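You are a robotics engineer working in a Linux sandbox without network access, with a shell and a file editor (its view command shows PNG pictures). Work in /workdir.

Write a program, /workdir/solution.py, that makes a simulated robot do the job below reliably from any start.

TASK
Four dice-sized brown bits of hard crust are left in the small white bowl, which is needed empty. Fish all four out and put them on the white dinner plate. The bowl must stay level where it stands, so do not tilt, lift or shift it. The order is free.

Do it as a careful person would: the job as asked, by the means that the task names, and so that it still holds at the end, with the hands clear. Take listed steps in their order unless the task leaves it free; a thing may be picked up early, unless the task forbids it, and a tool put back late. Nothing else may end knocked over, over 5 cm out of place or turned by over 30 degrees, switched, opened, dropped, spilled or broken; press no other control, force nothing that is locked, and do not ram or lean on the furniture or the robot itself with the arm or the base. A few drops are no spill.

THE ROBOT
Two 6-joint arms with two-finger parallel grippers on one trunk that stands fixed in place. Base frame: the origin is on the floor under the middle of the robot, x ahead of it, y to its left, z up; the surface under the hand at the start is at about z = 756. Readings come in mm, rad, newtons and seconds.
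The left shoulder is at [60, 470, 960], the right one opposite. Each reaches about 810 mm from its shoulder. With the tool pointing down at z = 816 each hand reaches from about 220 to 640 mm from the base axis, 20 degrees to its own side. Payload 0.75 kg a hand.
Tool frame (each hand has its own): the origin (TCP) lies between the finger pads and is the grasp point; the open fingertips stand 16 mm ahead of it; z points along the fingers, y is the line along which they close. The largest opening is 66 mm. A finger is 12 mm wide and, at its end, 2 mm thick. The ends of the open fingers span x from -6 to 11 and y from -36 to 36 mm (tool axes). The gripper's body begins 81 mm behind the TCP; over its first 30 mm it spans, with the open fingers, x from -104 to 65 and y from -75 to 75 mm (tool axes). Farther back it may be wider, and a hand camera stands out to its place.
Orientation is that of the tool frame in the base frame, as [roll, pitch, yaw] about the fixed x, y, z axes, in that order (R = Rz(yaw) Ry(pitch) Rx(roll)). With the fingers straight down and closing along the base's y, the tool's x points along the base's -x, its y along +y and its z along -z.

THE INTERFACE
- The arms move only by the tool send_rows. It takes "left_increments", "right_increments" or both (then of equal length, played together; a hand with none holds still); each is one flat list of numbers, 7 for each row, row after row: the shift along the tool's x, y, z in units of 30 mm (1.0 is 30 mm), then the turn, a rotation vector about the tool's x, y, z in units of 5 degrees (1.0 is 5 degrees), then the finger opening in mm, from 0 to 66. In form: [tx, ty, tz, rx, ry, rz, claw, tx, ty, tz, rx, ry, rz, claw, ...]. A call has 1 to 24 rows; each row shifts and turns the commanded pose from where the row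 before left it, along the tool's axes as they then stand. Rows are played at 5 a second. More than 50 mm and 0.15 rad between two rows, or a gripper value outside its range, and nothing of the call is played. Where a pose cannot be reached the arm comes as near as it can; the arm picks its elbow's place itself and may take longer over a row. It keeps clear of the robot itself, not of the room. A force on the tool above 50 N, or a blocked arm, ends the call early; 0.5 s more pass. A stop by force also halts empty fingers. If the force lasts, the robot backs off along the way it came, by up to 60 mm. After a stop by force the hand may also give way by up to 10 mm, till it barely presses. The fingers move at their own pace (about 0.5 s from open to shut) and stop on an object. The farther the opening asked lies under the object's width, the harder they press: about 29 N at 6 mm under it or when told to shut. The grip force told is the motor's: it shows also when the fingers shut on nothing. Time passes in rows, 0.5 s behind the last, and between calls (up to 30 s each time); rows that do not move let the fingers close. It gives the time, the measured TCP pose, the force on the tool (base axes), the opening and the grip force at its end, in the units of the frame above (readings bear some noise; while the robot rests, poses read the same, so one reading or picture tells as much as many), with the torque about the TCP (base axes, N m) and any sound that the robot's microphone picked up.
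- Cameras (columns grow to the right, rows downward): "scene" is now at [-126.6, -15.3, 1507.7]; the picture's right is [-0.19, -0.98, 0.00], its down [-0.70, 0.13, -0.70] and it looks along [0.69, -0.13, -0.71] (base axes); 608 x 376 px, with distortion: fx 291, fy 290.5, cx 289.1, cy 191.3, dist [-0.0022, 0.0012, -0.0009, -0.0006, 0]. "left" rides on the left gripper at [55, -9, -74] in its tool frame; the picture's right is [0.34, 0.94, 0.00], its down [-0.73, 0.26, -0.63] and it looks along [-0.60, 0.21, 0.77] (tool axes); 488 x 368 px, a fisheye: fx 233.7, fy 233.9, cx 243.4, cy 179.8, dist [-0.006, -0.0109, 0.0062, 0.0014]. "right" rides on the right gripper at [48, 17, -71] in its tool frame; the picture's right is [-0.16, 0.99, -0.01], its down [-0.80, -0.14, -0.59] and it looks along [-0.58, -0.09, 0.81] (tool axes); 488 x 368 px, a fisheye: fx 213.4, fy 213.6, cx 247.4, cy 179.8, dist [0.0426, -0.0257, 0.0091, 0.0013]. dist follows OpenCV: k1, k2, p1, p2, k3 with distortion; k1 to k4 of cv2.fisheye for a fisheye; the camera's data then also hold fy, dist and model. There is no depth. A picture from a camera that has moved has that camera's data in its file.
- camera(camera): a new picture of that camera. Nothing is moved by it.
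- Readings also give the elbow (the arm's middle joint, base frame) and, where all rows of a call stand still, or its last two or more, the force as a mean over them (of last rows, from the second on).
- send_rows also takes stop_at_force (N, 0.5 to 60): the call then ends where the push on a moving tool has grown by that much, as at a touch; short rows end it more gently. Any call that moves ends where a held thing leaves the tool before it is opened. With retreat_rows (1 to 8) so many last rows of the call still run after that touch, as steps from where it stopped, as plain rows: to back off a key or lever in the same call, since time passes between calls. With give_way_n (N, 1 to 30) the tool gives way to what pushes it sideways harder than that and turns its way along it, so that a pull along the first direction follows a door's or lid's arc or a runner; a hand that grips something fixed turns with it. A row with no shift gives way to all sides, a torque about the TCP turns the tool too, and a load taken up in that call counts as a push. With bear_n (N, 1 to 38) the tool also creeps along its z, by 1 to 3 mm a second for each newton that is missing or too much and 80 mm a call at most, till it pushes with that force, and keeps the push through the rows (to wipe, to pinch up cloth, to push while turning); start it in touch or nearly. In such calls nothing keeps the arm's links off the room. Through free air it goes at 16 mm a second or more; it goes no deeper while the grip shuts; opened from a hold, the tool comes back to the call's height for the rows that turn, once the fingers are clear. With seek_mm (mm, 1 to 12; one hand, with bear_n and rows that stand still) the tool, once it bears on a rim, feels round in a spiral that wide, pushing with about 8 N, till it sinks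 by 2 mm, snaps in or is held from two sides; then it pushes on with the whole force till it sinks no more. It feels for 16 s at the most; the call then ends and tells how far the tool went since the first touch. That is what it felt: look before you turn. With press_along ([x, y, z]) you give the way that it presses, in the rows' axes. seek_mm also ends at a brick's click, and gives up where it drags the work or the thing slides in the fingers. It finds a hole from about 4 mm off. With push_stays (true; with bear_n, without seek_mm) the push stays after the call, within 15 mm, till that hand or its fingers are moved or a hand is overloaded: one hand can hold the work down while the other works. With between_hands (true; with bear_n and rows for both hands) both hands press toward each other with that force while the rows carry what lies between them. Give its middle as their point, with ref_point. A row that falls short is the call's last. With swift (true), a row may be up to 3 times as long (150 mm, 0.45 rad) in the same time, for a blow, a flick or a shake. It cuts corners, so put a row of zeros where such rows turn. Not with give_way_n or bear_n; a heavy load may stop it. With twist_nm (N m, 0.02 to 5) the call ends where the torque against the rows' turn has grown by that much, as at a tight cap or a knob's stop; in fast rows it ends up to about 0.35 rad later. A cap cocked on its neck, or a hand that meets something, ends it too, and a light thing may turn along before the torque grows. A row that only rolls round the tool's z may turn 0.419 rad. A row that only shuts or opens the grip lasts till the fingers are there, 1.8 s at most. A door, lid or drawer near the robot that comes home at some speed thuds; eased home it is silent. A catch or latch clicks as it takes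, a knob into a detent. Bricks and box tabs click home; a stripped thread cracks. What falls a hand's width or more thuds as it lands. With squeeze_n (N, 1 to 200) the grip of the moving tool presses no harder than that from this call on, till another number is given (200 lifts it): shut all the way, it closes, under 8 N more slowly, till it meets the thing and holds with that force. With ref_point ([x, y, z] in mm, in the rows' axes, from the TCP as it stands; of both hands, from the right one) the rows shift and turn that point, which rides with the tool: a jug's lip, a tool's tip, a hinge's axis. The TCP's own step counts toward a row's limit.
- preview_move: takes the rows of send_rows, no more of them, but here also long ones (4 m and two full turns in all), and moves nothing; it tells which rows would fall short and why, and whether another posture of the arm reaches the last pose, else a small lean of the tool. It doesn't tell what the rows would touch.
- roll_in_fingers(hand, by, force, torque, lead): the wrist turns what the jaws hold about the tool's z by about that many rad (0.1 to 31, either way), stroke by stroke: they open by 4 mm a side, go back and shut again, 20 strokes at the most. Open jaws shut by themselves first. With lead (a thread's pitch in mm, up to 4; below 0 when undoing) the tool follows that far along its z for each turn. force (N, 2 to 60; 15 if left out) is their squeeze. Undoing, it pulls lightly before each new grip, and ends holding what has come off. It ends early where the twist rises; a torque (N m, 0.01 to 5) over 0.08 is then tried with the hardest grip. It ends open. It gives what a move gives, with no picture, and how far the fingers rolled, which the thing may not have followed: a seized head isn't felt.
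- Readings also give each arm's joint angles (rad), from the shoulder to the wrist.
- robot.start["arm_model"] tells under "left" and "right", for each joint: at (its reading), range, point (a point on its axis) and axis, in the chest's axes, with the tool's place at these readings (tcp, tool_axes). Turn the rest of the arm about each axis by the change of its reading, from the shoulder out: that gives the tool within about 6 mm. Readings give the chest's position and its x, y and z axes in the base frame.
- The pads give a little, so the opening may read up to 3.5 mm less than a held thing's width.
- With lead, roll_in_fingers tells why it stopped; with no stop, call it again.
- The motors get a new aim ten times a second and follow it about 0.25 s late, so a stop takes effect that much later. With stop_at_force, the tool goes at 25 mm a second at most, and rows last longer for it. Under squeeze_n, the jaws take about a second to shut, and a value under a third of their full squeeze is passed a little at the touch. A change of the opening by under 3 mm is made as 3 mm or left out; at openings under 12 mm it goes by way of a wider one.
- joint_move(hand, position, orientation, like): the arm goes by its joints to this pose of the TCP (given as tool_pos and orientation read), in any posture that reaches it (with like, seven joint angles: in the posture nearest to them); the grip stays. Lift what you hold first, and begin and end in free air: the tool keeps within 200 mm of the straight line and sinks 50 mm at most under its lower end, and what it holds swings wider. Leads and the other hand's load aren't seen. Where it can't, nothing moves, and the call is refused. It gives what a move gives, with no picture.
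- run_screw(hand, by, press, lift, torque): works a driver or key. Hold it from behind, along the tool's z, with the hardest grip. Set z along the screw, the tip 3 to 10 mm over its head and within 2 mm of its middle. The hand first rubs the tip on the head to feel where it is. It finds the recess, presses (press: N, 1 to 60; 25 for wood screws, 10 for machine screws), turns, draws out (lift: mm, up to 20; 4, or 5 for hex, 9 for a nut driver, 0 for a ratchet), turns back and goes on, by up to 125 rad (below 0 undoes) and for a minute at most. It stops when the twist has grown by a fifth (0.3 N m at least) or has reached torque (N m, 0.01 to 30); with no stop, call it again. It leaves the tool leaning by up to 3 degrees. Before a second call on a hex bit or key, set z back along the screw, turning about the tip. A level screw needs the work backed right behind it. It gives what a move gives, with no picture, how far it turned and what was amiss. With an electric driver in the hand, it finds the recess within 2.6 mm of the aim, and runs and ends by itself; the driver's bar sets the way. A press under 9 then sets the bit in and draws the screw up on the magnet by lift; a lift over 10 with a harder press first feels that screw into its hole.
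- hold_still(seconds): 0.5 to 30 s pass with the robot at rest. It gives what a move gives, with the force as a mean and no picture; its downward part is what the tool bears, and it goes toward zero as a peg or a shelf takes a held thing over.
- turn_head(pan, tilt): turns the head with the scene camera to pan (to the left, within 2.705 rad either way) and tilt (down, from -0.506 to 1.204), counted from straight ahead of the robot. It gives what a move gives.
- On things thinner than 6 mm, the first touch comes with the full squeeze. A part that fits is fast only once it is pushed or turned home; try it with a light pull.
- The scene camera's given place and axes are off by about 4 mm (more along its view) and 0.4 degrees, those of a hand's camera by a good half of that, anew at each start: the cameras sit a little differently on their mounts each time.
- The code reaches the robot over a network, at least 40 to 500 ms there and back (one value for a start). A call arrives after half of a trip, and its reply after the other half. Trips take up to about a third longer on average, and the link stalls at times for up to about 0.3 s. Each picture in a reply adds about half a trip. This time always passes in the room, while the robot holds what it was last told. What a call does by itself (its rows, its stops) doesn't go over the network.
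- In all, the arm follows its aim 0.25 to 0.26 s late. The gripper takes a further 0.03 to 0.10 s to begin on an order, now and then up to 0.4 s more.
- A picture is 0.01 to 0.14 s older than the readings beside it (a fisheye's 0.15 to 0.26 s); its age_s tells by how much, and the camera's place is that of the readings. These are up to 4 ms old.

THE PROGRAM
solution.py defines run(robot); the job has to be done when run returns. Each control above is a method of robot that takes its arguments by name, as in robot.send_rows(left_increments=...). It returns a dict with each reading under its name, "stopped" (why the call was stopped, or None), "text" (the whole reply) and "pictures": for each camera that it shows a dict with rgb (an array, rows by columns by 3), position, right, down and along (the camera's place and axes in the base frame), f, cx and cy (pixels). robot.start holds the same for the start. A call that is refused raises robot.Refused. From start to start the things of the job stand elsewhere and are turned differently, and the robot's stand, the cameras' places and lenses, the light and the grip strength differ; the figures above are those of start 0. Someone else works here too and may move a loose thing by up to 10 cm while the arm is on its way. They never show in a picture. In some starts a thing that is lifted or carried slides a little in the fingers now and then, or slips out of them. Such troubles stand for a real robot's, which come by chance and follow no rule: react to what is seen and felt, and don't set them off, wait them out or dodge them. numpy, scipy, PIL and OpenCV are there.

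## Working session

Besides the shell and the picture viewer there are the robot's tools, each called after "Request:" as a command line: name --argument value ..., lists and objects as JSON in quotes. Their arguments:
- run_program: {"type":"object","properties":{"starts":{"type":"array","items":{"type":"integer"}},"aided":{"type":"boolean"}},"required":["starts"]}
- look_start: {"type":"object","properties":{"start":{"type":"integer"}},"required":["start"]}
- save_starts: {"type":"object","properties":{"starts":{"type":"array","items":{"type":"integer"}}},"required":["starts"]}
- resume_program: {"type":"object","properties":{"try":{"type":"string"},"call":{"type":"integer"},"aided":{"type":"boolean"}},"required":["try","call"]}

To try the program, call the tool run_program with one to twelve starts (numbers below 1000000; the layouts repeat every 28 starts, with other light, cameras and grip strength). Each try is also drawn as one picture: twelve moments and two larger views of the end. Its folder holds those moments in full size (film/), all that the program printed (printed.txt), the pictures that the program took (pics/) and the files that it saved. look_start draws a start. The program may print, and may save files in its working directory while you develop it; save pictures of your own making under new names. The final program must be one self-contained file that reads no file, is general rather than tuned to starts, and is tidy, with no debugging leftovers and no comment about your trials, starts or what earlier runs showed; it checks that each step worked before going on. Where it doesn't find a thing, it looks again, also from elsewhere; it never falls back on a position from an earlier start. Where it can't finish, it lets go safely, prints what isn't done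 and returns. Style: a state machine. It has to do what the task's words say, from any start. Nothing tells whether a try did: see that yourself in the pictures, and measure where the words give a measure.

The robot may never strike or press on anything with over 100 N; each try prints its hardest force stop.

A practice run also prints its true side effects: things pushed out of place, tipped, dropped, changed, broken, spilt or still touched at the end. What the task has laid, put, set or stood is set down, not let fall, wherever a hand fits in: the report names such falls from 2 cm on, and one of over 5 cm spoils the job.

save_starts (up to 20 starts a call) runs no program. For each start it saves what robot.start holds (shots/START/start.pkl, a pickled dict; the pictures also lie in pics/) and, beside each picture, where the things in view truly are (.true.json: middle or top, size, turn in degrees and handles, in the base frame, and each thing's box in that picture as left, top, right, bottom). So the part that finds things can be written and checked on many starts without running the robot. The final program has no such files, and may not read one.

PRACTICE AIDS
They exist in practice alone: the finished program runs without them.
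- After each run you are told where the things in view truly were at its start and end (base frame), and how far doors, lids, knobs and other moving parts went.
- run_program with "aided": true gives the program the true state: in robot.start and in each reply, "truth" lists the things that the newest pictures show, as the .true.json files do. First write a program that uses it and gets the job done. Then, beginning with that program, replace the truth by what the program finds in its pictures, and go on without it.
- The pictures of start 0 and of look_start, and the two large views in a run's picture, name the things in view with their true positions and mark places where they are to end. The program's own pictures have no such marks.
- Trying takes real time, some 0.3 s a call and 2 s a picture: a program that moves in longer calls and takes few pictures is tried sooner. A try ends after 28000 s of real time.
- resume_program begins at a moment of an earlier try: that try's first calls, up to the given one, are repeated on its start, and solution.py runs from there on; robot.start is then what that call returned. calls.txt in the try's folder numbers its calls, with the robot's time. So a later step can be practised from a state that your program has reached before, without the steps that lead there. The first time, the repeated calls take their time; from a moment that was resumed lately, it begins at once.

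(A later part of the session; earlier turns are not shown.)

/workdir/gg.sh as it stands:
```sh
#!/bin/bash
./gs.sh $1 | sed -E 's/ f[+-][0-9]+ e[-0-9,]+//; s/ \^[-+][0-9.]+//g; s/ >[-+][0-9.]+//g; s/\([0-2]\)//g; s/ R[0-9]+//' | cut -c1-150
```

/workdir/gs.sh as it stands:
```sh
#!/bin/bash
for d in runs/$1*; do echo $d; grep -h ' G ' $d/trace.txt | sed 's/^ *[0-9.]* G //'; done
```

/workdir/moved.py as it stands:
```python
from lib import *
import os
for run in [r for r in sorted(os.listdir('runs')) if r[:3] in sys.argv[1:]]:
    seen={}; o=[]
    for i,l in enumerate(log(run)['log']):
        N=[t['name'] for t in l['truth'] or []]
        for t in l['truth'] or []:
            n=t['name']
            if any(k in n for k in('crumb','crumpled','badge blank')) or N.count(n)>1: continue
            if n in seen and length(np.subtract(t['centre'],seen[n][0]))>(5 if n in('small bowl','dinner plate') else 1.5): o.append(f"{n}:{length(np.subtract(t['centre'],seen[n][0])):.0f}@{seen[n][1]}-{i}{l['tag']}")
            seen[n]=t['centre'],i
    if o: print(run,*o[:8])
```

Request:
run_program --starts '[33,34,35,36,37,38,39]' --aided true

```text
start 33: the program ran to its end; ended at 469 s after 299 calls; force stops 0; side effects: none; picture: runs/042_start33/film.png
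truly, at the start (base frame, mm): crumb of crust middle [358.0, 138.0, 777.0], turned -3.0 degrees; dinner plate middle [560.0, 187.0, 781.0], turned 101.0 degrees; crumb of crust middle [358.0, 189.0, 777.0], turned -95.0 degrees; crumb of crust middle [322.0, 128.0, 777.0], turned 169.0 degrees; crumb of crust middle [315.0, 175.0, 778.0], turned 51.0 degrees; small bowl middle [345.0, 154.0, 799.0], turned 92.0 degrees; badge press lever middle [569.0, -2.0, 886.0], turned to -0.0 degrees (shut 0.0, open 21.0); nail polish cap middle [539.0, -209.0, 826.0], turned -90.0 degrees; badge blank middle [557.0, -129.0, 774.0], turned -72.0 degrees; badge press middle [612.0, 0.0, 839.0], turned -87.0 degrees; eraser middle [395.0, 391.0, 775.0], turned -80.0 degrees; blank coaster middle [359.0, 298.0, 772.0], turned 52.0 degrees; crumpled paper middle [289.0, 440.0, 792.0], turned 102.0 degrees; nail polish bottle middle [539.0, -209.0, 793.0], turned -90.0 degrees; glue stick cap middle [570.0, 442.0, 846.0], turned -90.0 degrees; whiteboard eraser middle [410.0, 501.0, 784.0], turned -100.0 degrees
truly, at the end (base frame, mm): crumb of crust middle [539.0, 167.0, 779.0], turned 15.0 degrees; dinner plate middle [556.0, 185.0, 781.0], turned 101.0 degrees; crumb of crust middle [549.0, 206.0, 779.0], turned -86.0 degrees; crumb of crust middle [573.0, 157.0, 779.0], turned -132.0 degrees; crumb of crust middle [578.0, 185.0, 779.0], turned 76.0 degrees; small bowl middle [352.0, 145.0, 799.0], turned 93.0 degrees; badge press lever middle [569.0, -2.0, 886.0], turned to -0.0 degrees (shut 0.0, open 21.0); heat press start button middle [720.0, 167.0, 786.0], slid to -0.0 (shut 0.0, open 2.0); gold bangle middle [651.0, 342.0, 774.0], turned -90.0 degrees; badge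 press middle [612.0, 0.0, 839.0], turned -87.0 degrees; glue stick cap middle [570.0, 442.0, 846.0], turned -90.0 degrees; blank coaster middle [359.0, 298.0, 772.0], turned 52.0 degrees; glue stick middle [570.0, 442.0, 807.0], turned -90.0 degrees; heat press platen middle [825.0, 213.0, 828.0], turned to -0.0 degrees (shut 0.0, open 80.0); eraser middle [395.0, 391.0, 775.0], turned -80.0 degrees; heat press middle [823.0, 213.0, 799.0], turned -90.0 degrees
truly, parts that move: badge press lever turns from 0 (shut) to 21 (open) degrees: -0 at the start, -0 to -0 on the way, -0 at the end; label maker z key slides from 0 (shut) to 2 (open) mm: -0 at the start, -0 to -0 on the way, -0 at the end; label maker a key slides from 0 (shut) to 2 (open) mm: -0 at the start, -0 to -0 on the way, -0 at the end; label maker s key slides from 0 (shut) to 2 (open) mm: -0 at the start, -0 to -0 on the way, -0 at the end; label maker d key slides from 0 (shut) to 2 (open) mm: -0 at the start, -0 to -0 on the way, -0 at the end; desk top drawer slides from 0 (shut) to 447 (open) mm: 0 at the start, 0 to 0 on the way, 0 at the end; heat press start button slides from 0 (shut) to 2 (open) mm: -0 at the start, -0 to -0 on the way, -0 at the end; heat press platen turns from 0 (shut) to 80 (open) degrees: -0 at the start, -0 to -0 on the way, -0 at the end
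LOCA1 APPR6 GRAS4 SET_4 RAKE2 bowl 11

start 34: the program ran to its end; ended at 511 s after 445 calls; force stops 0; side effects: none; picture: runs/042_start34/film.png
truly, at the start (base frame, mm): crumb of crust middle [433.0, 103.0, 760.0], turned 28.0 degrees; dinner plate middle [610.0, 175.0, 765.0], turned -100.0 degrees; crumb of crust middle [422.0, 133.0, 760.0], turned 108.0 degrees; crumb of crust middle [395.0, 107.0, 760.0], turned 90.0 degrees; crumb of crust middle [390.0, 147.0, 760.0], turned -96.0 degrees; small bowl middle [402.0, 126.0, 782.0], turned 89.0 degrees; badge press lever middle [632.0, -6.0, 869.0], turned to -0.0 degrees (shut 0.0, open 21.0); crumpled paper middle [354.0, 441.0, 775.0], turned -180.0 degrees; eraser middle [473.0, 425.0, 763.0], turned -22.0 degrees; blank coaster middle [453.0, 274.0, 755.0], turned 89.0 degrees; nail polish cap middle [589.0, -199.0, 809.0], turned -91.0 degrees; glue stick cap middle [632.0, 451.0, 829.0], turned -91.0 degrees; badge blank middle [608.0, -130.0, 757.0], turned -72.0 degrees; nail polish bottle middle [589.0, -199.0, 775.0], turned -91.0 degrees; whiteboard eraser middle [473.0, 513.0, 767.0], turned -101.0 degrees; tape roll middle [553.0, 512.0, 771.0], turned -91.0 degrees
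truly, at the end (base frame, mm): crumb of crust middle [621.0, 196.0, 762.0], turned 1.0 degrees; dinner plate middle [606.0, 178.0, 765.0], turned -100.0 degrees; crumb of crust middle [588.0, 195.0, 763.0], turned 145.0 degrees; crumb of crust middle [621.0, 158.0, 763.0], turned -155.0 degrees; crumb of crust middle [590.0, 159.0, 763.0], turned -47.0 degrees; small bowl middle [402.0, 126.0, 782.0], turned 89.0 degrees; badge press lever middle [632.0, -6.0, 869.0], turned to -0.0 degrees (shut 0.0, open 21.0); blank coaster middle [453.0, 274.0, 755.0], turned 89.0 degrees; heat press start button middle [777.0, 174.0, 769.0], slid to -0.0 (shut 0.0, open 2.0); badge press middle [675.0, -11.0, 822.0], turned -96.0 degrees; gold bangle middle [711.0, 349.0, 756.0], turned -91.0 degrees; glue stick cap middle [632.0, 451.0, 829.0], turned -91.0 degrees; glue stick middle [632.0, 451.0, 790.0], turned -91.0 degrees; eraser middle [473.0, 425.0, 763.0], turned -22.0 degrees; heat press platen middle [882.0, 217.0, 811.0], turned to -0.0 degrees (shut 0.0, open 80.0); silver ring middle [802.0, 18.0, 756.0], turned -91.0 degrees
truly, parts that move: badge press lever turns from 0 (shut) to 21 (open) degrees: -0 at the start, -0 to -0 on the way, -0 at the end; label maker a key slides from 0 (shut) to 2 (open) mm: -0 at the start, -0 to -0 on the way, -0 at the end; desk top drawer slides from 0 (shut) to 447 (open) mm: 0 at the start, 0 to 0 on the way, 0 at the end; heat press start button slides from 0 (shut) to 2 (open) mm: -0 at the start, -0 to -0 on the way, -0 at the end; heat press platen turns from 0 (shut) to 80 (open) degrees: -0 at the start, -0 to -0 on the way, -0 at the end
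CARRY was interrupted: stopped in row 9 (left hand): the held thing left the tool; the commanded pose is now the measured one
LOCA1 APPR12 GRAS8 SET_4 RAKE3 SEAR1 bowl 0

start 35: the program ran to its end; ended at 359 s after 274 calls; force stops 0; side effects: none; picture: runs/042_start35/film.png
truly, at the start (base frame, mm): crumb of crust middle [326.0, 98.0, 765.0], turned 71.0 degrees; dinner plate middle [536.0, 123.0, 770.0], turned 81.0 degrees; crumb of crust middle [324.0, 132.0, 765.0], turned -101.0 degrees; crumb of crust middle [301.0, 99.0, 765.0], turned 76.0 degrees; crumb of crust middle [296.0, 143.0, 765.0], turned 84.0 degrees; small bowl middle [315.0, 115.0, 786.0], turned 88.0 degrees; badge press lever middle [558.0, -64.0, 874.0], turned to -0.0 degrees (shut 0.0, open 21.0); blank coaster middle [431.0, 286.0, 760.0], turned 86.0 degrees; eraser middle [377.0, 377.0, 763.0], turned -52.0 degrees; crumpled paper middle [323.0, 440.0, 780.0], turned 116.0 degrees; nail polish cap middle [485.0, -237.0, 814.0], turned -97.0 degrees; badge blank middle [510.0, -167.0, 762.0], turned -97.0 degrees; glue stick cap middle [596.0, 404.0, 834.0], turned -97.0 degrees; whiteboard eraser middle [444.0, 483.0, 772.0], turned -107.0 degrees; nail polish bottle middle [485.0, -237.0, 780.0], turned -97.0 degrees; badge press middle [600.0, -69.0, 827.0], turned -97.0 degrees
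truly, at the end (base frame, mm): crumb of crust middle [551.0, 104.0, 767.0], turned 86.0 degrees; dinner plate middle [538.0, 122.0, 770.0], turned 81.0 degrees; crumb of crust middle [516.0, 138.0, 768.0], turned -146.0 degrees; crumb of crust middle [557.0, 138.0, 768.0], turned 129.0 degrees; crumb of crust middle [512.0, 103.0, 768.0], turned 125.0 degrees; small bowl middle [315.0, 116.0, 786.0], turned 88.0 degrees; badge press lever middle [558.0, -64.0, 874.0], turned to -0.0 degrees (shut 0.0, open 21.0); heat press start button middle [711.0, 114.0, 774.0], slid to -0.0 (shut 0.0, open 2.0); blank coaster middle [431.0, 286.0, 760.0], turned 86.0 degrees; badge press middle [600.0, -69.0, 827.0], turned -97.0 degrees; gold bangle middle [664.0, 296.0, 761.0], turned -97.0 degrees; glue stick cap middle [596.0, 404.0, 834.0], turned -97.0 degrees; silver ring middle [719.0, -43.0, 761.0], turned -97.0 degrees; top coat cap middle [503.0, -299.0, 814.0], turned -97.0 degrees; glue stick middle [596.0, 404.0, 795.0], turned -97.0 degrees; heat press platen middle [820.0, 146.0, 816.0], turned to -0.0 degrees (shut 0.0, open 80.0)
truly, parts that move: badge press lever turns from 0 (shut) to 21 (open) degrees: -0 at the start, -0 to -0 on the way, -0 at the end; label maker z key slides from 0 (shut) to 2 (open) mm: -0 at the start, -0 to -0 on the way, -0 at the end; label maker x key slides from 0 (shut) to 2 (open) mm: -0 at the start, -0 to -0 on the way, -0 at the end; label maker c key slides from 0 (shut) to 2 (open) mm: -0 at the start, -0 to -0 on the way, -0 at the end; label maker v key slides from 0 (shut) to 2 (open) mm: -0 at the start, -0 to -0 on the way, -0 at the end; label maker a key slides from 0 (shut) to 2 (open) mm: -0 at the start, -0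 to -0 on the way, -0 at the end; label maker s key slides from 0 (shut) to 2 (open) mm: -0 at the start, -0 to -0 on the way, -0 at the end; label maker b key slides from 0 (shut) to 2 (open) mm: -0 at the start, -0 to -0 on the way, -0 at the end
LOCA1 APPR5 GRAS4 SET_4 RAKE1 bowl 1

start 36: the program ran to its end; ended at 706 s after 609 calls; force stops 0; side effects: none; picture: runs/042_start36/film.png
truly, at the start (base frame, mm): crumb of crust middle [473.0, 100.0, 776.0], turned 91.0 degrees; dinner plate middle [670.0, 146.0, 780.0], turned 15.0 degrees; crumb of crust middle [477.0, 141.0, 776.0], turned 147.0 degrees; crumb of crust middle [445.0, 109.0, 776.0], turned -98.0 degrees; crumb of crust middle [429.0, 150.0, 776.0], turned -144.0 degrees; small bowl middle [454.0, 127.0, 797.0], turned 83.0 degrees; blank coaster middle [478.0, 319.0, 771.0], turned 98.0 degrees; crumpled paper middle [463.0, 464.0, 790.0], turned 117.0 degrees; eraser middle [549.0, 379.0, 773.0], turned -66.0 degrees; crumpled paper middle [453.0, 550.0, 790.0], turned 83.0 degrees; whiteboard eraser middle [558.0, 497.0, 783.0], turned -107.0 degrees; badge press lever middle [657.0, -44.0, 885.0], turned to -0.0 degrees (shut 0.0, open 21.0); glue stick cap middle [710.0, 419.0, 844.0], turned -97.0 degrees; badge blank middle [584.0, -151.0, 772.0], turned -53.0 degrees; tape roll middle [638.0, 488.0, 775.0], turned -97.0 degrees; glue stick middle [710.0, 419.0, 805.0], turned -97.0 degrees
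truly, at the end (base frame, mm): crumb of crust middle [648.0, 123.0, 778.0], turned 65.0 degrees; dinner plate middle [667.0, 147.0, 780.0], turned 15.0 degrees; crumb of crust middle [678.0, 173.0, 778.0], turned 159.0 degrees; crumb of crust middle [641.0, 161.0, 778.0], turned -93.0 degrees; crumb of crust middle [684.0, 133.0, 778.0], turned -74.0 degrees; small bowl middle [454.0, 130.0, 797.0], turned 82.0 degrees; badge press lever middle [657.0, -44.0, 885.0], turned to -0.0 degrees (shut 0.0, open 21.0); heat press start button middle [825.0, 129.0, 785.0], slid to -0.0 (shut 0.0, open 2.0); gold bangle middle [778.0, 311.0, 772.0], turned -97.0 degrees; badge press middle [699.0, -40.0, 838.0], turned -86.0 degrees; blank coaster middle [478.0, 319.0, 771.0], turned 98.0 degrees; glue stick cap middle [710.0, 419.0, 844.0], turned -97.0 degrees; eraser middle [549.0, 379.0, 773.0], turned -66.0 degrees; glue stick middle [710.0, 419.0, 805.0], turned -97.0 degrees; heat press platen middle [935.0, 161.0, 827.0], turned to -0.0 degrees (shut 0.0, open 80.0); silver ring middle [834.0, -28.0, 772.0], turned -97.0 degrees
truly, parts that move: badge press lever turns from 0 (shut) to 21 (open) degrees: -0 at the start, -0 to -0 on the way, -0 at the end; label maker a key slides from 0 (shut) to 2 (open) mm: -0 at the start, -0 to -0 on the way, -0 at the end; label maker z key slides from 0 (shut) to 2 (open) mm: -0 at the start, -0 to -0 on the way, -0 at the end; label maker x key slides from 0 (shut) to 2 (open) mm: -0 at the start, -0 to -0 on the way, -0 at the end; label maker c key slides from 0 (shut) to 2 (open) mm: -0 at the start, -0 to -0 on the way, -0 at the end; label maker v key slides from 0 (shut) to 2 (open) mm: -0 at the start, -0 to -0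 on the way, -0 at the end; desk top drawer slides from 0 (shut) to 447 (open) mm: 0 at the start, 0 to 0 on the way, 0 at the end; heat press start button slides from 0 (shut) to 2 (open) mm: -0 at the start, -0 to -0 on the way, -0 at the end
LIFT was interrupted: stopped in row 1 (left hand): the held thing left the tool; the commanded pose is now the measured one
LIFT was interrupted: stopped in row 1 (left hand): the held thing left the tool; the commanded pose is now the measured one
LIFT was interrupted: stopped in row 2 (left hand): the held thing left the tool; the commanded pose is now the measured one
LIFT was interrupted: stopped in row 1 (left hand): the held thing left the tool; the commanded pose is now the measured one
LIFT was interrupted: stopped in row 2 (left hand): the held thing left the tool; the commanded pose is now the measured one
LIFT was interrupted: stopped in row 1 (left hand): the held thing left the tool; the commanded pose is now the measured one
LIFT was interrupted: stopped in row 2 (left hand): the held thing left the tool; the commanded pose is now the measured one
LIFT was interrupted: stopped in row 3 (left hand): the held thing left the tool; the commanded pose is now the measured one
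LIFT was interrupted: stopped in row 1 (left hand): the held thing left the tool; the commanded pose is now the measured one
CARRY was interrupted: out of reach
SET_DOWN was interrupted: out of reach
LOCA1 APPR18 GRAS14 SET_5 RAKE3 bowl 3

start 37: the program ran to its end; ended at 418 s after 369 calls; force stops 0; side effects: none; picture: runs/042_start37/film.png
truly, at the start (base frame, mm): dinner plate middle [482.0, 957.0, 771.0], turned 143.0 degrees; crumb of crust middle [396.0, 767.0, 767.0], turned 138.0 degrees; small bowl middle [411.0, 738.0, 788.0], turned 154.0 degrees
truly, at the end (base frame, mm): crumb of crust middle [463.0, 978.0, 770.0], turned 124.0 degrees; dinner plate middle [482.0, 952.0, 771.0], turned 145.0 degrees; crumb of crust middle [469.0, 929.0, 769.0], turned 28.0 degrees; crumb of crust middle [446.0, 946.0, 770.0], turned 23.0 degrees; crumb of crust middle [493.0, 963.0, 770.0], turned -60.0 degrees; small bowl middle [410.0, 735.0, 788.0], turned 153.0 degrees; badge press lever middle [648.0, 860.0, 877.0], turned to -0.0 degrees (shut 0.0, open 21.0); blank coaster middle [303.0, 965.0, 763.0], turned 96.0 degrees; badge press middle [667.0, 899.0, 830.0], turned -26.0 degrees; heat press start button middle [586.0, 1080.0, 777.0], slid to -0.0 (shut 0.0, open 2.0); gold bangle middle [408.0, 1140.0, 764.0], turned -40.0 degrees; glue stick cap middle [280.0, 1144.0, 836.0], turned -40.0 degrees; glue stick middle [280.0, 1144.0, 797.0], turned -40.0 degrees; silver ring middle [721.0, 1000.0, 763.0], turned -40.0 degrees; eraser middle [179.0, 934.0, 765.0], turned 30.0 degrees; heat press platen middle [619.0, 1189.0, 818.0], turned to -0.0 degrees (shut 0.0, open 80.0)
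truly, parts that move: badge press lever turns from 0 (shut) to 21 (open) degrees: -0 at the start, -0 to -0 on the way, -0 at the end; desk top drawer slides from 0 (shut) to 447 (open) mm: 28.4 at the start, 28.4 to 28.4 on the way, 28.4 at the end; heat press start button slides from 0 (shut) to 2 (open) mm: -0 at the start, -0 to -0 on the way, -0 at the end; heat press platen turns from 0 (shut) to 80 (open) degrees: -0 at the start, -0 to -0 on the way, -0 at the end
DESCEND was interrupted: stopped in row 1 (left hand): the held thing left the tool; the commanded pose is now the measured one
LOCA1 APPR9 GRAS5 SET_4 RAKE2 bowl 3

start 38: the program ran to its end; ended at 568 s after 481 calls; force stops 0; side effects: none; picture: runs/042_start38/film.png
truly, at the start (base frame, mm): crumb of crust middle [424.0, 44.0, 774.0], turned 72.0 degrees; dinner plate middle [644.0, 142.0, 778.0], turned 1.0 degrees; crumb of crust middle [428.0, 80.0, 774.0], turned -74.0 degrees; crumb of crust middle [387.0, 32.0, 774.0], turned -13.0 degrees; crumb of crust middle [382.0, 74.0, 773.0], turned -67.0 degrees; small bowl middle [414.0, 58.0, 795.0], turned 88.0 degrees; badge press lever middle [563.0, -53.0, 883.0], turned to -0.0 degrees (shut 0.0, open 21.0); nail polish cap middle [496.0, -221.0, 822.0], turned -76.0 degrees; nail polish bottle middle [496.0, -221.0, 789.0], turned -76.0 degrees; eraser middle [416.0, 367.0, 771.0], turned 137.0 degrees; blank coaster middle [494.0, 284.0, 769.0], turned 110.0 degrees; badge blank middle [546.0, -177.0, 770.0], turned -95.0 degrees; crumpled paper middle [367.0, 445.0, 788.0], turned 125.0 degrees; top coat cap middle [565.0, -302.0, 822.0], turned -95.0 degrees; gel polish cap middle [599.0, -255.0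, 822.0], turned -95.0 degrees; badge press middle [606.0, -59.0, 836.0], turned -98.0 degrees
truly, at the end (base frame, mm): crumb of crust middle [616.0, 166.0, 776.0], turned 90.0 degrees; dinner plate middle [639.0, 156.0, 778.0], turned 0.0 degrees; crumb of crust middle [650.0, 177.0, 776.0], turned -61.0 degrees; crumb of crust middle [620.0, 130.0, 776.0], turned 33.0 degrees; crumb of crust middle [662.0, 139.0, 776.0], turned -65.0 degrees; small bowl middle [418.0, 59.0, 795.0], turned 85.0 degrees; blank coaster middle [494.0, 284.0, 769.0], turned 110.0 degrees; badge press lever middle [563.0, -53.0, 883.0], turned to -0.0 degrees (shut 0.0, open 21.0); heat press start button middle [757.0, 119.0, 783.0], slid to -0.0 (shut 0.0, open 2.0); gold bangle middle [702.0, 299.0, 770.0], turned -95.0 degrees; glue stick cap middle [631.0, 405.0, 842.0], turned -95.0 degrees; glue stick middle [631.0, 405.0, 803.0], turned -95.0 degrees; badge press middle [606.0, -59.0, 836.0], turned -98.0 degrees; heat press platen middle [865.0, 156.0, 825.0], turned to -0.0 degrees (shut 0.0, open 80.0); eraser middle [416.0, 367.0, 771.0], turned 137.0 degrees; heat press middle [863.0, 156.0, 796.0], turned -95.0 degrees
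truly, parts that move: badge press lever turns from 0 (shut) to 21 (open) degrees: -0 at the start, -0 to -0 on the way, -0 at the end; label maker z key slides from 0 (shut) to 2 (open) mm: -0 at the start, -0 to -0 on the way, -0 at the end; label maker a key slides from 0 (shut) to 2 (open) mm: -0 at the start, -0 to -0 on the way, -0 at the end; label maker s key slides from 0 (shut) to 2 (open) mm: -0 at the start, -0 to -0 on the way, -0 at the end; label maker delete button slides from 0 (shut) to 2 (open) mm: -0 at the start, -0 to -0 on the way, -0 at the end; heat press start button slides from 0 (shut) to 2 (open) mm: -0 at the start, -0 to -0 on the way, -0 at the end; desk top drawer slides from 0 (shut) to 447 (open) mm: 0 at the start, 0 to 0 on the way, 0 at the end; heat press platen turns from 0 (shut) to 80 (open) degrees: -0 at the start, -0 to -0 on the way, -0 at the end
LOCA1 APPR13 GRAS6 SET_4 RAKE7 bowl 4

start 39: the program ran to its end; ended at 341 s after 330 calls; force stops 0; side effects: none; picture: runs/042_start39/film.png
truly, at the start (base frame, mm): crumb of crust middle [380.0, 94.0, 765.0], turned 158.0 degrees; dinner plate middle [614.0, 166.0, 770.0], turned -73.0 degrees; crumb of crust middle [402.0, 125.0, 765.0], turned -113.0 degrees; crumb of crust middle [352.0, 82.0, 765.0], turned 118.0 degrees; crumb of crust middle [352.0, 147.0, 765.0], turned 97.0 degrees; small bowl middle [372.0, 114.0, 786.0], turned 90.0 degrees; eraser middle [393.0, 385.0, 763.0], turned -50.0 degrees; crumpled paper middle [320.0, 443.0, 780.0], turned 123.0 degrees; blank coaster middle [468.0, 312.0, 760.0], turned 62.0 degrees; whiteboard eraser middle [435.0, 493.0, 772.0], turned -100.0 degrees; glue stick cap middle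 [594.0, 432.0, 834.0], turned -90.0 degrees; crumpled paper middle [325.0, 534.0, 780.0], turned 90.0 degrees; tape roll middle [515.0, 493.0, 765.0], turned -90.0 degrees; glue stick middle [594.0, 432.0, 795.0], turned -90.0 degrees; badge press lever middle [608.0, -38.0, 874.0], turned to -0.0 degrees (shut 0.0, open 21.0); gold bangle middle [674.0, 331.0, 761.0], turned -90.0 degrees
truly, at the end (base frame, mm): crumb of crust middle [638.0, 188.0, 767.0], turned 102.0 degrees; dinner plate middle [613.0, 168.0, 770.0], turned -74.0 degrees; crumb of crust middle [598.0, 188.0, 767.0], turned -136.0 degrees; crumb of crust middle [635.0, 149.0, 767.0], turned 80.0 degrees; crumb of crust middle [596.0, 144.0, 767.0], turned 86.0 degrees; small bowl middle [371.0, 113.0, 786.0], turned 89.0 degrees; badge press lever middle [608.0, -38.0, 874.0], turned to -0.0 degrees (shut 0.0, open 21.0); heat press start button middle [741.0, 156.0, 774.0], slid to -0.0 (shut 0.0, open 2.0); blank coaster middle [468.0, 312.0, 760.0], turned 62.0 degrees; gold bangle middle [674.0, 331.0, 761.0], turned -90.0 degrees; glue stick cap middle [594.0, 432.0, 834.0], turned -90.0 degrees; badge press middle [651.0, -38.0, 827.0], turned -90.0 degrees; glue stick middle [594.0, 432.0, 795.0], turned -90.0 degrees; heat press platen middle [846.0, 200.0, 816.0], turned to -0.0 degrees (shut 0.0, open 80.0); heat press middle [844.0, 200.0, 787.0], turned -90.0 degrees; eraser middle [393.0, 385.0, 763.0], turned -50.0 degrees
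truly, parts that move: badge press lever turns from 0 (shut) to 21 (open) degrees: -0 at the start, -0 to -0 on the way, -0 at the end; label maker z key slides from 0 (shut) to 2 (open) mm: -0 at the start, -0 to -0 on the way, -0 at the end; label maker x key slides from 0 (shut) to 2 (open) mm: -0 at the start, -0 to -0 on the way, -0 at the end; label maker a key slides from 0 (shut) to 2 (open) mm: -0 at the start, -0 to -0 on the way, -0 at the end; label maker s key slides from 0 (shut) to 2 (open) mm: -0 at the start, -0 to -0 on the way, -0 at the end; desk top drawer slides from 0 (shut) to 447 (open) mm: 34.5 at the start, 34.5 to 34.5 on the way, 34.5 at the end; heat press start button slides from 0 (shut) to 2 (open) mm: -0 at the start, -0 to -0 on the way, -0 at the end; heat press platen turns from 0 (shut) to 80 (open) degrees: -0 at the start, -0 to -0 on the way, -0 at the end
LIFT was interrupted: stopped in row 2 (left hand): the held thing left the tool; the commanded pose is now the measured one
LOCA1 APPR7 GRAS5 SET_4 RAKE2 bowl 1
```

```bash
cd /workdir && ./gg.sh 042; python moved.py 042
```

```text
runs/042_start33
42s l20,-3 w12/25 c21x12 a-8 r40 $2 o15.2 v+0.3 o10.6 g21 o11.0 g5 =10.8 ok B1
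145s l9,6 w16/29 c17x11 a76 r21 $4 o20.1 v+0.2 o15.8 g4 o15.8 g5 =15.8 ok B1
231s l3,-20 w12/0 c18x12 a-2 r36 $8 z+4.7 F-4 r24(14) =0.0 raked B14
278s l9,3 w18/28 c18x12 a89 r25 $2 o20.7 v-0.2 o16.0 g4 t8 o16.0 g4 =16.0 ok B2
361s l11,17 w18/0 c24x13 a14 r37 $15 z+6.9 F-7 r27 =0.0 raked B0
401s l20,3 w13/26 c24x13 a0 r30 $2 o15.8 v-0.3 o11.6 g5 o11.6 g6 =11.6 ok B2
runs/042_start34
30s l-6,0 w11/24 c21x11 a-3 r16 $0 o13.5 v-1.9 o5.1 =5.1 FAIL B0
58s l6,-3 w13/23 c19x12 a-16 r22 $3 o17.0 v-0.1 o10.0 g5(3) o10.0 g5 =10.0 ok B3
122s l9,-6 w18/31 c19x13 a84 r27 $7 o21.1 v-2.2 o11.1 =11.1 FAIL B0
150s l-3,14 w19/0 c21x11 a58 r20 $6 z+6.5 F-9 r10 =0.0 raked B1
179s l0,0 w20/33 c21x11 a86 r10 $7 o22.7 v-0.1 o18.6 g4 o18.1 g2 =18.1 ok B0
221s l0,-17 w18/0 c19x13 a-52 r26 $6 z+6.9 F-7 r6 =0.0 raked B1
250s l0,0 w18/31 c19x13 a-85 r8 $10 o20.8 v-0.1 o16.7 g4 o16.5 g3 =16.5 ok B1
312s l-3,20 w15/0 c18x12 a22 r39 $12 z+6.8 F-9 r39 =0.0 raked B0
340s l26,6 w17/24 c18x12 a85 r40 $15 o20.0 v+0.2 o11.1 g4 =11.1 FAIL B1
401s l23,-6 w11/24 c18x12 a-4 r44 $19 o14.3 v+0.2 o8.9 g21 t6 o8.6 g21 =8.6 ok B0
470s l-6,0 w10/23 c21x11 a-4 r117 $0 o13.0 t75 v-0.0 o7.8 g11 t76 o7.8 g11 =6.2 ok B0
runs/042_start35
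38s l3,0 w11/24 c19x12 a-13 r22 $0 o14.6 v+0.3 o11.5 g3 o11.3 g3 =11.3 ok B1
117s l-11,0 w12/25 c23x12 a-10 r18 $1 o12.2 v+0.3 o10.9 g6 o10.9 g6 =10.9 ok B0
193s l9,-3 w15/28 c17x11 a75 r22 $2 o17.9 v-0.5 o16.7 g4 o16.7 g4 =16.7 ok B0
261s l0,23 w17/0 c18x12 a-52 r33 $7 z+6.3 F-6 r7 =0.0 raked B0
295s l0,0 w17/30 c18x12 a-88 r7 $2 o19.7 v+0.3 o15.5 g10 o15.7 g3 =15.7 ok B0
runs/042_start36
32s l6,0 w13/26 c24x13 a-2 r25 $0 o16.6 v-0.1 o11.5 g6 o11.5 g5 =11.5 ok B0
99s l17,3 w18/28 c19x13 a-81 r35 $5 o21.6 v-0.2 o16.9 g3 =10.8 FAIL B1
131s l-3,-17 w15/0 c20x12 a-11 r26 $6 z+4.4 F-8 r12 =0.0 raked B0
165s l-3,0 w13/26 c20x12 a2 r10 $1 o15.5 v+0.1 o10.4 g5 o10.4 g6 =10.4 ok B0
222s l0,20 w13/0 c18x12 a-50 r34 $7 z+7.0 F-8 r11 =0.0 raked B0
251s l-6,0 w17/30 c18x12 a80 r10 $1 o19.4 v+0.0 o17.3 g4 =10.1 FAIL B0
285s l-3,0 w18/31 c18x12 a73 r10 $12 o20.5 v+0.1 o18.0 g3 o18.0 g4 =18.0 ok B0
348s l6,-20 w13/0 c19x13 a8 r37 $10 z+4.7 F-6 r7 =0.0 raked B0
374s l0,0 w18/31 c19x13 a-85 r9 $9 o21.6 v-0.3 o17.3 g4 o16.6 g2 =14.0 FAIL B0
409s l0,0 w12/25 c19x13 a5 r6 $12 o15.8 v+0.1 o11.5 g3 =5.0 FAIL B0
443s l0,0 w19/32 c19x13 a-81 r7 $28 o21.6 v-0.2 o17.3 g4 o16.6 g3 =10.4 FAIL B0
478s l0,0 w13/26 c19x13 a6 r5 $31 o15.8 v+0.1 o10.4 g3 =5.0 FAIL B0
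516s l0,0 w19/32 c19x13 a-82 r2 $44 o22.0 v-0.6 o11.2 =11.2 FAIL B0
544s l0,0 w13/26 c19x13 a3 r9 $49 o15.5 v+0.2 o11.5 g5 o7.9 g8 =4.3 FAIL B1
581s l0,0 w19/32 c19x13 a89 r12 $63 o21.6 v-1.3 o16.6 g5 o16.2 g4 =14.8 FAIL B0
611s l3,0 w13/26 c19x13 a2 r12 $68 o15.8 v-0.9 o7.2 g13 t3 =4.0 FAIL B1
644s l6,0 w19/32 c19x13 a84 r14 $61 o22.0 v-0.3 o17.3 g3 o17.3 g3 =17.3 ok B0
runs/042_start37
33s l14,-3 w13/26 c21x13 a-11 r35 $2 o15.8 v-0.1 o11.2 g6 o11.2 g6 =11.2 ok B2
110s l17,-3 w11/24 c21x12 a-10 r38 $2 o14.9 v-0.1 o9.6 g5 o9.6 g6 =9.6 ok B1
187s l0,3 w17/30 c18x12 a88 r14 $2 o19.8 v+0.1 o14.9 g6 t6 o14.9 g6 =14.9 ok B3
250s l-3,20 w13/0 c18x11 a15 r33 $6 z+8.0 F-9 r26 =0.0 raked B0
278s l14,3 w15/28 c18x11 a-84 r28 $4 o18.2 v-0.1 o12.5 g3 =12.5 FAIL B1
312s l3,20 w16/0 c18x11 a62 r29 $12 z+4.5 F-9 r7 =0.0 raked B0
334s l0,0 w16/29 c18x11 a65 r9 $8 o18.8 g1 =17.5 FAIL B1
367s l-9,0 w10/23 c18x11 a-10 r8 $13 o12.9 v-1.5 o8.9 g15 o8.9 g14 =8.9 ok B0
runs/042_start38
35s l14,0 w16/29 c17x11 a80 r20 $8 o19.7 v+0.1 o16.0 g4 o16.3 g4 =16.3 ok B2
93s l11,11 w17/0 c19x11 a75 r28 $8 z+8.0 F-5 r18 =0.0 raked B1
119s l11,0 w18/31 c19x11 a83 r19 $6 o21.8 v+0.1 o17.0 g5 o16.7 g5 =16.7 ok B3
187s l17,-14 w19/0 c21x11 a-73 r37 $16 z+3.3 F-7 r20 =0.0 raked B0
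218s l-9,23 w16/0 c21x11 a23 r20 $7 z+6.1 F-9 r17 =0.0 raked B2
252s l-3,-3 w15/25 c21x11 a20 r15 $6 o18.7 v-0.1 o9.5 g9(5) o9.5 g9 =9.5 ok B5
324s l-6,-20 w17/0 c19x13 a-24 r34 $16 z+6.8 F-6 r30 =0.0 raked B0
350s l11,-11 w19/0 c19x13 a72 r30 $19 z+4.9 F-6 r25 =0.0 raked B1
379s l-14,3 w19/29 c19x13 a69 r22 $9 o22.8 v-0.3 o16.3 g3 o10.9 g0 =10.9 FAIL B4
425s l3,-20 w17/0 c19x13 a-32 r24 $16 z+7.0 F-6 r24 =0.0 raked B0
446s l-9,-6 w15/25 c19x13 a-12 r21 $19 o17.3 v+0.3 o9.9 g4 o6.1 g8(5) =6.1 FAIL B6
474s l-6,-17 w14/0 c19x13 a-11 r27 $24 z+1.4 F-7 r13 =0.0 raked B0
509s l-3,3 w18/31 c19x13 a85 r12 $12 o21.1 v-0.3 o16.7 g3 o15.6 g4 =15.6 ok B2
runs/042_start39
30s l20,-3 w13/26 c20x12 a-18 r34 $3 o15.8 v-0.5 o12.2 g5 o11.5 g2 =11.5 ok B1
84s l-6,-6 w15/28 c17x11 a66 r20 $3 o18.0 v+0.1 o16.6 g5 o16.6 g4 =16.6 ok B1
138s l0,23 w16/0 c18x12 a-67 r40 $10 z+6.8 F-7 r11 =0.0 raked B0
164s l-3,0 w16/29 c18x12 a89 r10 $0 o19.1 v-0.0 o15.8 g3 o15.8 g3 =15.8 ok B0
224s l0,23 w17/0 c21x12 a24 r39 $10 z+5.5 F-7 r9 =0.0 raked B0
253s l0,0 w18/31 c21x12 a87 r6 $5 o20.9 v+0.8 o19.4 g3 t13 o15.5 g3 =10.8 FAIL B1
292s l0,0 w10/23 c21x12 a-3 r10 $2 o13.3 v-0.2 o9.7 g12 o9.7 g12 =9.7 ok B0
042_start33 small bowl:14@22-23CHECK_BOWL
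042_start38 small bowl:5@31-32CARRY small bowl:6@49-50CHECK_BOWL dinner plate:10@57-58CHECK_PLATE
```

```bash
cd /workdir && awk '$1>222 && $1<250' runs/042_start33/trace.txt | cut -c1-200; echo; awk '$1>385 && $1<432' runs/042_start36/trace.txt | grep -v "plan\|dish\|pic" | cut -c1-170
```

```text
 222.3    move [302.2 187.2 916.7] h44 l[  2.9 -20.1] err [ 0.4 -0.6 -1.3] F [-7.3, 7.9, -1.1] o 65.5
 224.2    move [302.2 187.2 849.6] h44 l[  2.9 -20.1] err [-0.2 -0.3 -1.2] F [2.5, -3.3, 5.8] o 65.5
 224.2    pic 21 left
 224.2    dish [338.3 158.7] R68.9 q0.85
 224.2    bits [311.3 132. ]:252 [307.9 177.9]:163
 224.2    plan [307.9 177.9] [299.2 185.1 776.5] h49 l[  2.9 -20.1] o0 a2 room 4.4 head 92 $7.8
 224.2 ALIGN
 227.1       grip [301.8 187.1 847.7] [1.4, -0.4, 5.4] ([315, 176, 778], 51.0, 0, 18) [[345.0, 155.0]] o 0.0 23.2
 228.4    move [299.2 185.1 839.6] h49 l[  2.9 -20.1] err [ 0.2 -0.7 -0.8] F [3.1, -3.3, 6.0] o 0.0
 230.6    move [299.2 185.1 802.5] h49 l[  2.9 -20.1] err [ 0.6 -0.3 -0.2] F [1.7, -3.0, 4.7] o 0.0
 230.6    pic 22 left
 230.6    bits [311.  132.5]:236 [307.7 177.6]:153
 230.6 RAKE
 233.2    move [298.9 184.8 785.5] h49 l[  2.9 -20.1] err [1.3 0.6 1. ] F [2.6, -3.1, 5.0] o 0.0
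 234.6       g [299.6 185.7 785.4] [-5.3, 7.0, 3.1] ([315, 176, 778], 51.0, 0, 18) [[345.0, 155.0]] o 0.0 22.8
 235.8       g [299.  185.5 784.5] [-5.9, 6.9, 3.6] ([315, 176, 778], 51.0, 0, 18) [[345.0, 155.0]] o 0.0 23.0
 237.1       g [299.5 184.1 781.9] [-0.6, 0.1, 3.5] ([315, 176, 778], 51.0, 0, 18) [[345.0, 155.0]] o 0.0 23.4
 238.4       g [299.1 184.5 780.7] [-7.1, 7.1, 1.9] ([315, 176, 778], 51.0, 0, 18) [[345.0, 155.0]] o 0.0 23.1
 239.7       g [298.9 184.7 780.2] [-5.0, 4.1, 4.6] ([315, 176, 778], 51.0, 0, 18) [[345.0, 155.0]] o 0.0 23.5
 240.9       g [298.2 185.4 778.6] [-6.0, 5.6, 3.7] ([315, 176, 778], 51.0, 0, 18) [[345.0, 155.0]] o 0.0 22.4
 242.2       g [298.7 185.  778.3] [1.6, -1.5, 4.4] ([315, 176, 778], 51.0, 0, 18) [[345.0, 155.0]] o 0.0 22.8
 243.5       g [298.8 185.  777.2] [-0.9, -0.4, 3.9] ([315, 176, 778], 51.0, 0, 18) [[345.0, 155.0]] o 0.0 22.8
 244.9       g [298.2 185.1 776.4] [-0.4, -0.3, 6.1] ([315, 176, 778], 51.0, 0, 18) [[345.0, 155.0]] o 0.0 22.7
 246.3       g [298.2 185.1 776.3] [0.9, -0.4, 8.5] ([315, 176, 778], 51.0, 0, 18) [[345.0, 155.0]] o 0.0 22.9
 247.6       g [297.5 186.1 776.2] [-6.1, 6.3, 11.3] ([314, 177, 778], 51.0, 0, 18) [[344.0, 156.0]] o 0.0 22.4
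 248.9       g [297.6 186.  776.2] [-1.3, 1.4, 12.1] ([314, 177, 778], 51.0, 0, 18) [[344.0, 156.0]] o 0.0 23.2

 385.9       grip [446.7 131.1 774.7] [3.9, -2.9, -2.2] ([448, 127, 776], -143.0, 0, 19) [[455.0, 128.0]] o 21.6 0.1
 386.8       g [446.1 130.9 774.7] [-4.9, 4.6, 3.2] ([448, 127, 776], -143.0, 0, 19) [[455.0, 128.0]] o 21.6 0.1
 387.7       g [446.  130.9 774.6] [0.7, -1.0, 5.6] ([448, 127, 776], -143.0, 0, 19) [[455.0, 128.0]] o 21.6 0.1
 388.5       g [445.7 131.  772. ] [-2.9, 3.6, 4.6] ([448, 127, 776], -143.0, 0, 19) [[455.0, 128.0]] o 21.6 0.1
 388.5 GRASP
 389.8       grip [445.6 130.8 772. ] [-0.9, 1.2, 6.1] ([447, 127, 776], -138.0, 0, 19) [[455.0, 128.0]] o 17.3 3.6
 389.8 LIFT
 390.8       g [445.3 131.7 772.8] [5.1, -2.6, -4.8] ([447, 128, 776], -138.0, 2, 19) [[455.0, 128.0]] o 17.3 3.8
 391.6       g [445.4 131.6 773.1] [0.8, -2.2, -7.3] ([447, 128, 776], -137.0, 2, 19) [[455.0, 128.0]] o 17.3 2.9
 392.5       g [445.9 130.4 776.5] [11.3, -11.0, -4.4] ([447, 128, 776], -137.0, 2, 19) [[455.0, 128.0]] o 16.6 2.4
 393.9    !! stopped in row 2 (left hand): the held thing left the tool; the commanded pose is now the measured one {}
 393.9 G 374s l0,0 w18/31 R6 c19x13 a-85 r9 $9 f+0 e-2,-1 ^+3.5 >+2.4 o21.6 v-0.3 >-0.0 o17.3 g4 ^+4.5 o16.6 g2 =14.0 FAIL B0
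 393.9 RECOVER
 395.0       grip [446.  130.8 782.8] [-11.3, 10.6, 0.5] ([449, 129, 776], -133.0, 0, 19) [[455.0, 128.0]] o 23.0 0.0
 396.8    move [446.  130.8 844.9] h-48 l[ 0.3 -0.3] err [-6.   5.2 -0.5] F [0.0, -1.1, -8.9] o 23.0
 396.8 CHECK_BOWL
 398.5    move [460.6 126.9 942.6] h-47 l[0. 0.] err [ 2.2 -3.5 -0.5] F [-20.3, 16.2, -6.3] o 65.9
 398.5    bits [450.3 133.1]:189
 398.5 APPROACH
 402.9    move [450.4 133.  912.1] h-128 l[0. 0.] err [ 3.6 -2.7  5. ] F [18.6, -15.1, 1.0] o 65.9
 404.4    move [450.4 133.  844.9] h-128 l[0. 0.] err [ 1.9 -3.5  2.2] F [3.0, -2.1, 5.5] o 65.9
 404.4    bits [449.8 133.5]:184
 404.4 ALIGN
 405.9       grip [452.  129.2 846.7] [0.2, 1.1, 4.2] ([449, 129, 776], -133.0, 0, 19) [[455.0, 128.0]] o 25.9 0.1
 407.0    move [449.9 133.5 834.9] h-128 l[0. 0.] err [ 3.2 -0.7  2.1] F [2.7, -2.5, 6.1] o 25.9
 408.7    move [449.9 133.5 798.1] h-128 l[0. 0.] err [ 0.6 -0.7  1.1] F [2.8, -1.8, 5.4] o 25.9
 408.7    bits [449.9 132.9]:177
 408.7 DESCEND
 410.5    move [449.9 132.8 781.1] h-128 l[0. 0.] err [ 1.  -1.   1.7] F [2.5, -2.5, 4.8] o 25.9
 411.4       g [449.  133.1 780.5] [4.6, -3.9, 3.4] ([449, 129, 776], -133.0, 0, 19) [[455.0, 128.0]] o 25.9 0.1
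 412.2       g [448.9 133.2 779.9] [-1.8, 0.4, 4.6] ([449, 129, 776], -133.0, 0, 19) [[455.0, 128.0]] o 25.9 0.0
 413.1       g [449.6 132.7 777.9] [1.1, -0.1, 5.2] ([449, 129, 776], -133.0, 0, 19) [[455.0, 128.0]] o 25.9 0.0
 413.9       g [449.7 132.6 776.9] [3.4, -3.2, 5.8] ([449, 129, 776], -133.0, 0, 19) [[455.0, 128.0]] o 25.9 0.1
 415.0       g [448.8 133.2 773.8] [-1.0, 2.6, 3.5] ([449, 129, 776], -133.0, 0, 19) [[455.0, 128.0]] o 25.9 0.1
 415.9       g [448. 134. 772.] [-7.7, 6.8, 5.1] ([449, 129, 776], -133.0, 0, 19) [[455.0, 128.0]] o 25.9 0.7
 416.7       g [448. 134. 772.] [-4.2, 4.8, 6.2] ([449, 129, 776], -133.0, 0, 19) [[455.0, 128.0]] o 25.9 0.2
 417.6       g [448. 134. 772.] [-8.9, 8.9, 5.3] ([449, 129, 776], -133.0, 0, 19) [[455.0, 128.0]] o 25.9 0.3
 417.6    felt -0.2
 417.6    bits [449.9 132.8]:179
 418.4       g [447.6 134.3 772.5] [2.5, -0.5, -4.8] ([449, 129, 776], -133.0, 0, 19) [[455.0, 128.0]] o 25.9 0.1
 419.3       g [448.1 134.  772.9] [-2.3, 3.6, -7.0] ([449, 129, 776], -133.0, 0, 19) [[455.0, 128.0]] o 25.9 0.1
 420.2       g [447.9 134.2 773.3] [-2.1, 2.3, -7.4] ([449, 129, 776], -133.0, 0, 19) [[455.0, 128.0]] o 25.9 0.0
 421.1       g [449.8 132.5 773.2] [8.3, -6.5, -0.4] ([449, 129, 776], -133.0, 0, 19) [[455.0, 128.0]] o 25.9 0.0
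 422.6       grip [449.5 132.1 772.8] [9.8, -8.2, -1.5] ([449, 129, 776], -133.0, 0, 19) [[455.0, 128.0]] o 15.8 0.1
 423.4       g [449.  132.1 772.6] [2.9, -3.2, 4.1] ([449, 129, 776], -133.0, 0, 19) [[455.0, 128.0]] o 15.8 0.2
 424.2       g [448.8 132.2 772.1] [-14.3, 12.2, 5.4] ([449, 129, 776], -133.0, 0, 19) [[455.0, 128.0]] o 15.8 0.0
 424.2 GRASP
 425.5       grip [449.2 131.9 772.1] [3.0, -1.6, 7.9] ([448, 129, 776], -133.0, 1, 19) [[455.0, 128.0]] o 11.5 3.0
 425.5 LIFT
 427.3    !! stopped in row 1 (left hand): the held thing left the tool; the commanded pose is now the measured one {}
 427.3 G 409s l0,0 w12/25 R9 c19x13 a5 r6 $12 f-0 e0,-2 ^+1.3 >+0.8 o15.8 v+0.1 >+0.0 o11.5 g3 =5.0 FAIL B0
 427.3 RECOVER
 428.4       grip [449.9 130.4 778. ] [4.2, -5.4, 0.1] ([451, 127, 776], -132.0, 0, 19) [[455.0, 128.0]] o 16.6 0.0
 430.2    move [449.9 130.4 844.9] h-128 l[-0.1 -0.5] err [-7.9  8.8 -3.3] F [0.3, 0.5, -8.0] o 16.6
 430.2 CHECK_BOWL
 431.9    move [452.7 126.7 942.5] h-128 l[0. 0.] err [ 0.5 -3.9 -2. ] F [-18.1, 16.3, -5.5] o 65.9
 431.9    bits [452.8 133.7]:193
 431.9 APPROACH
```

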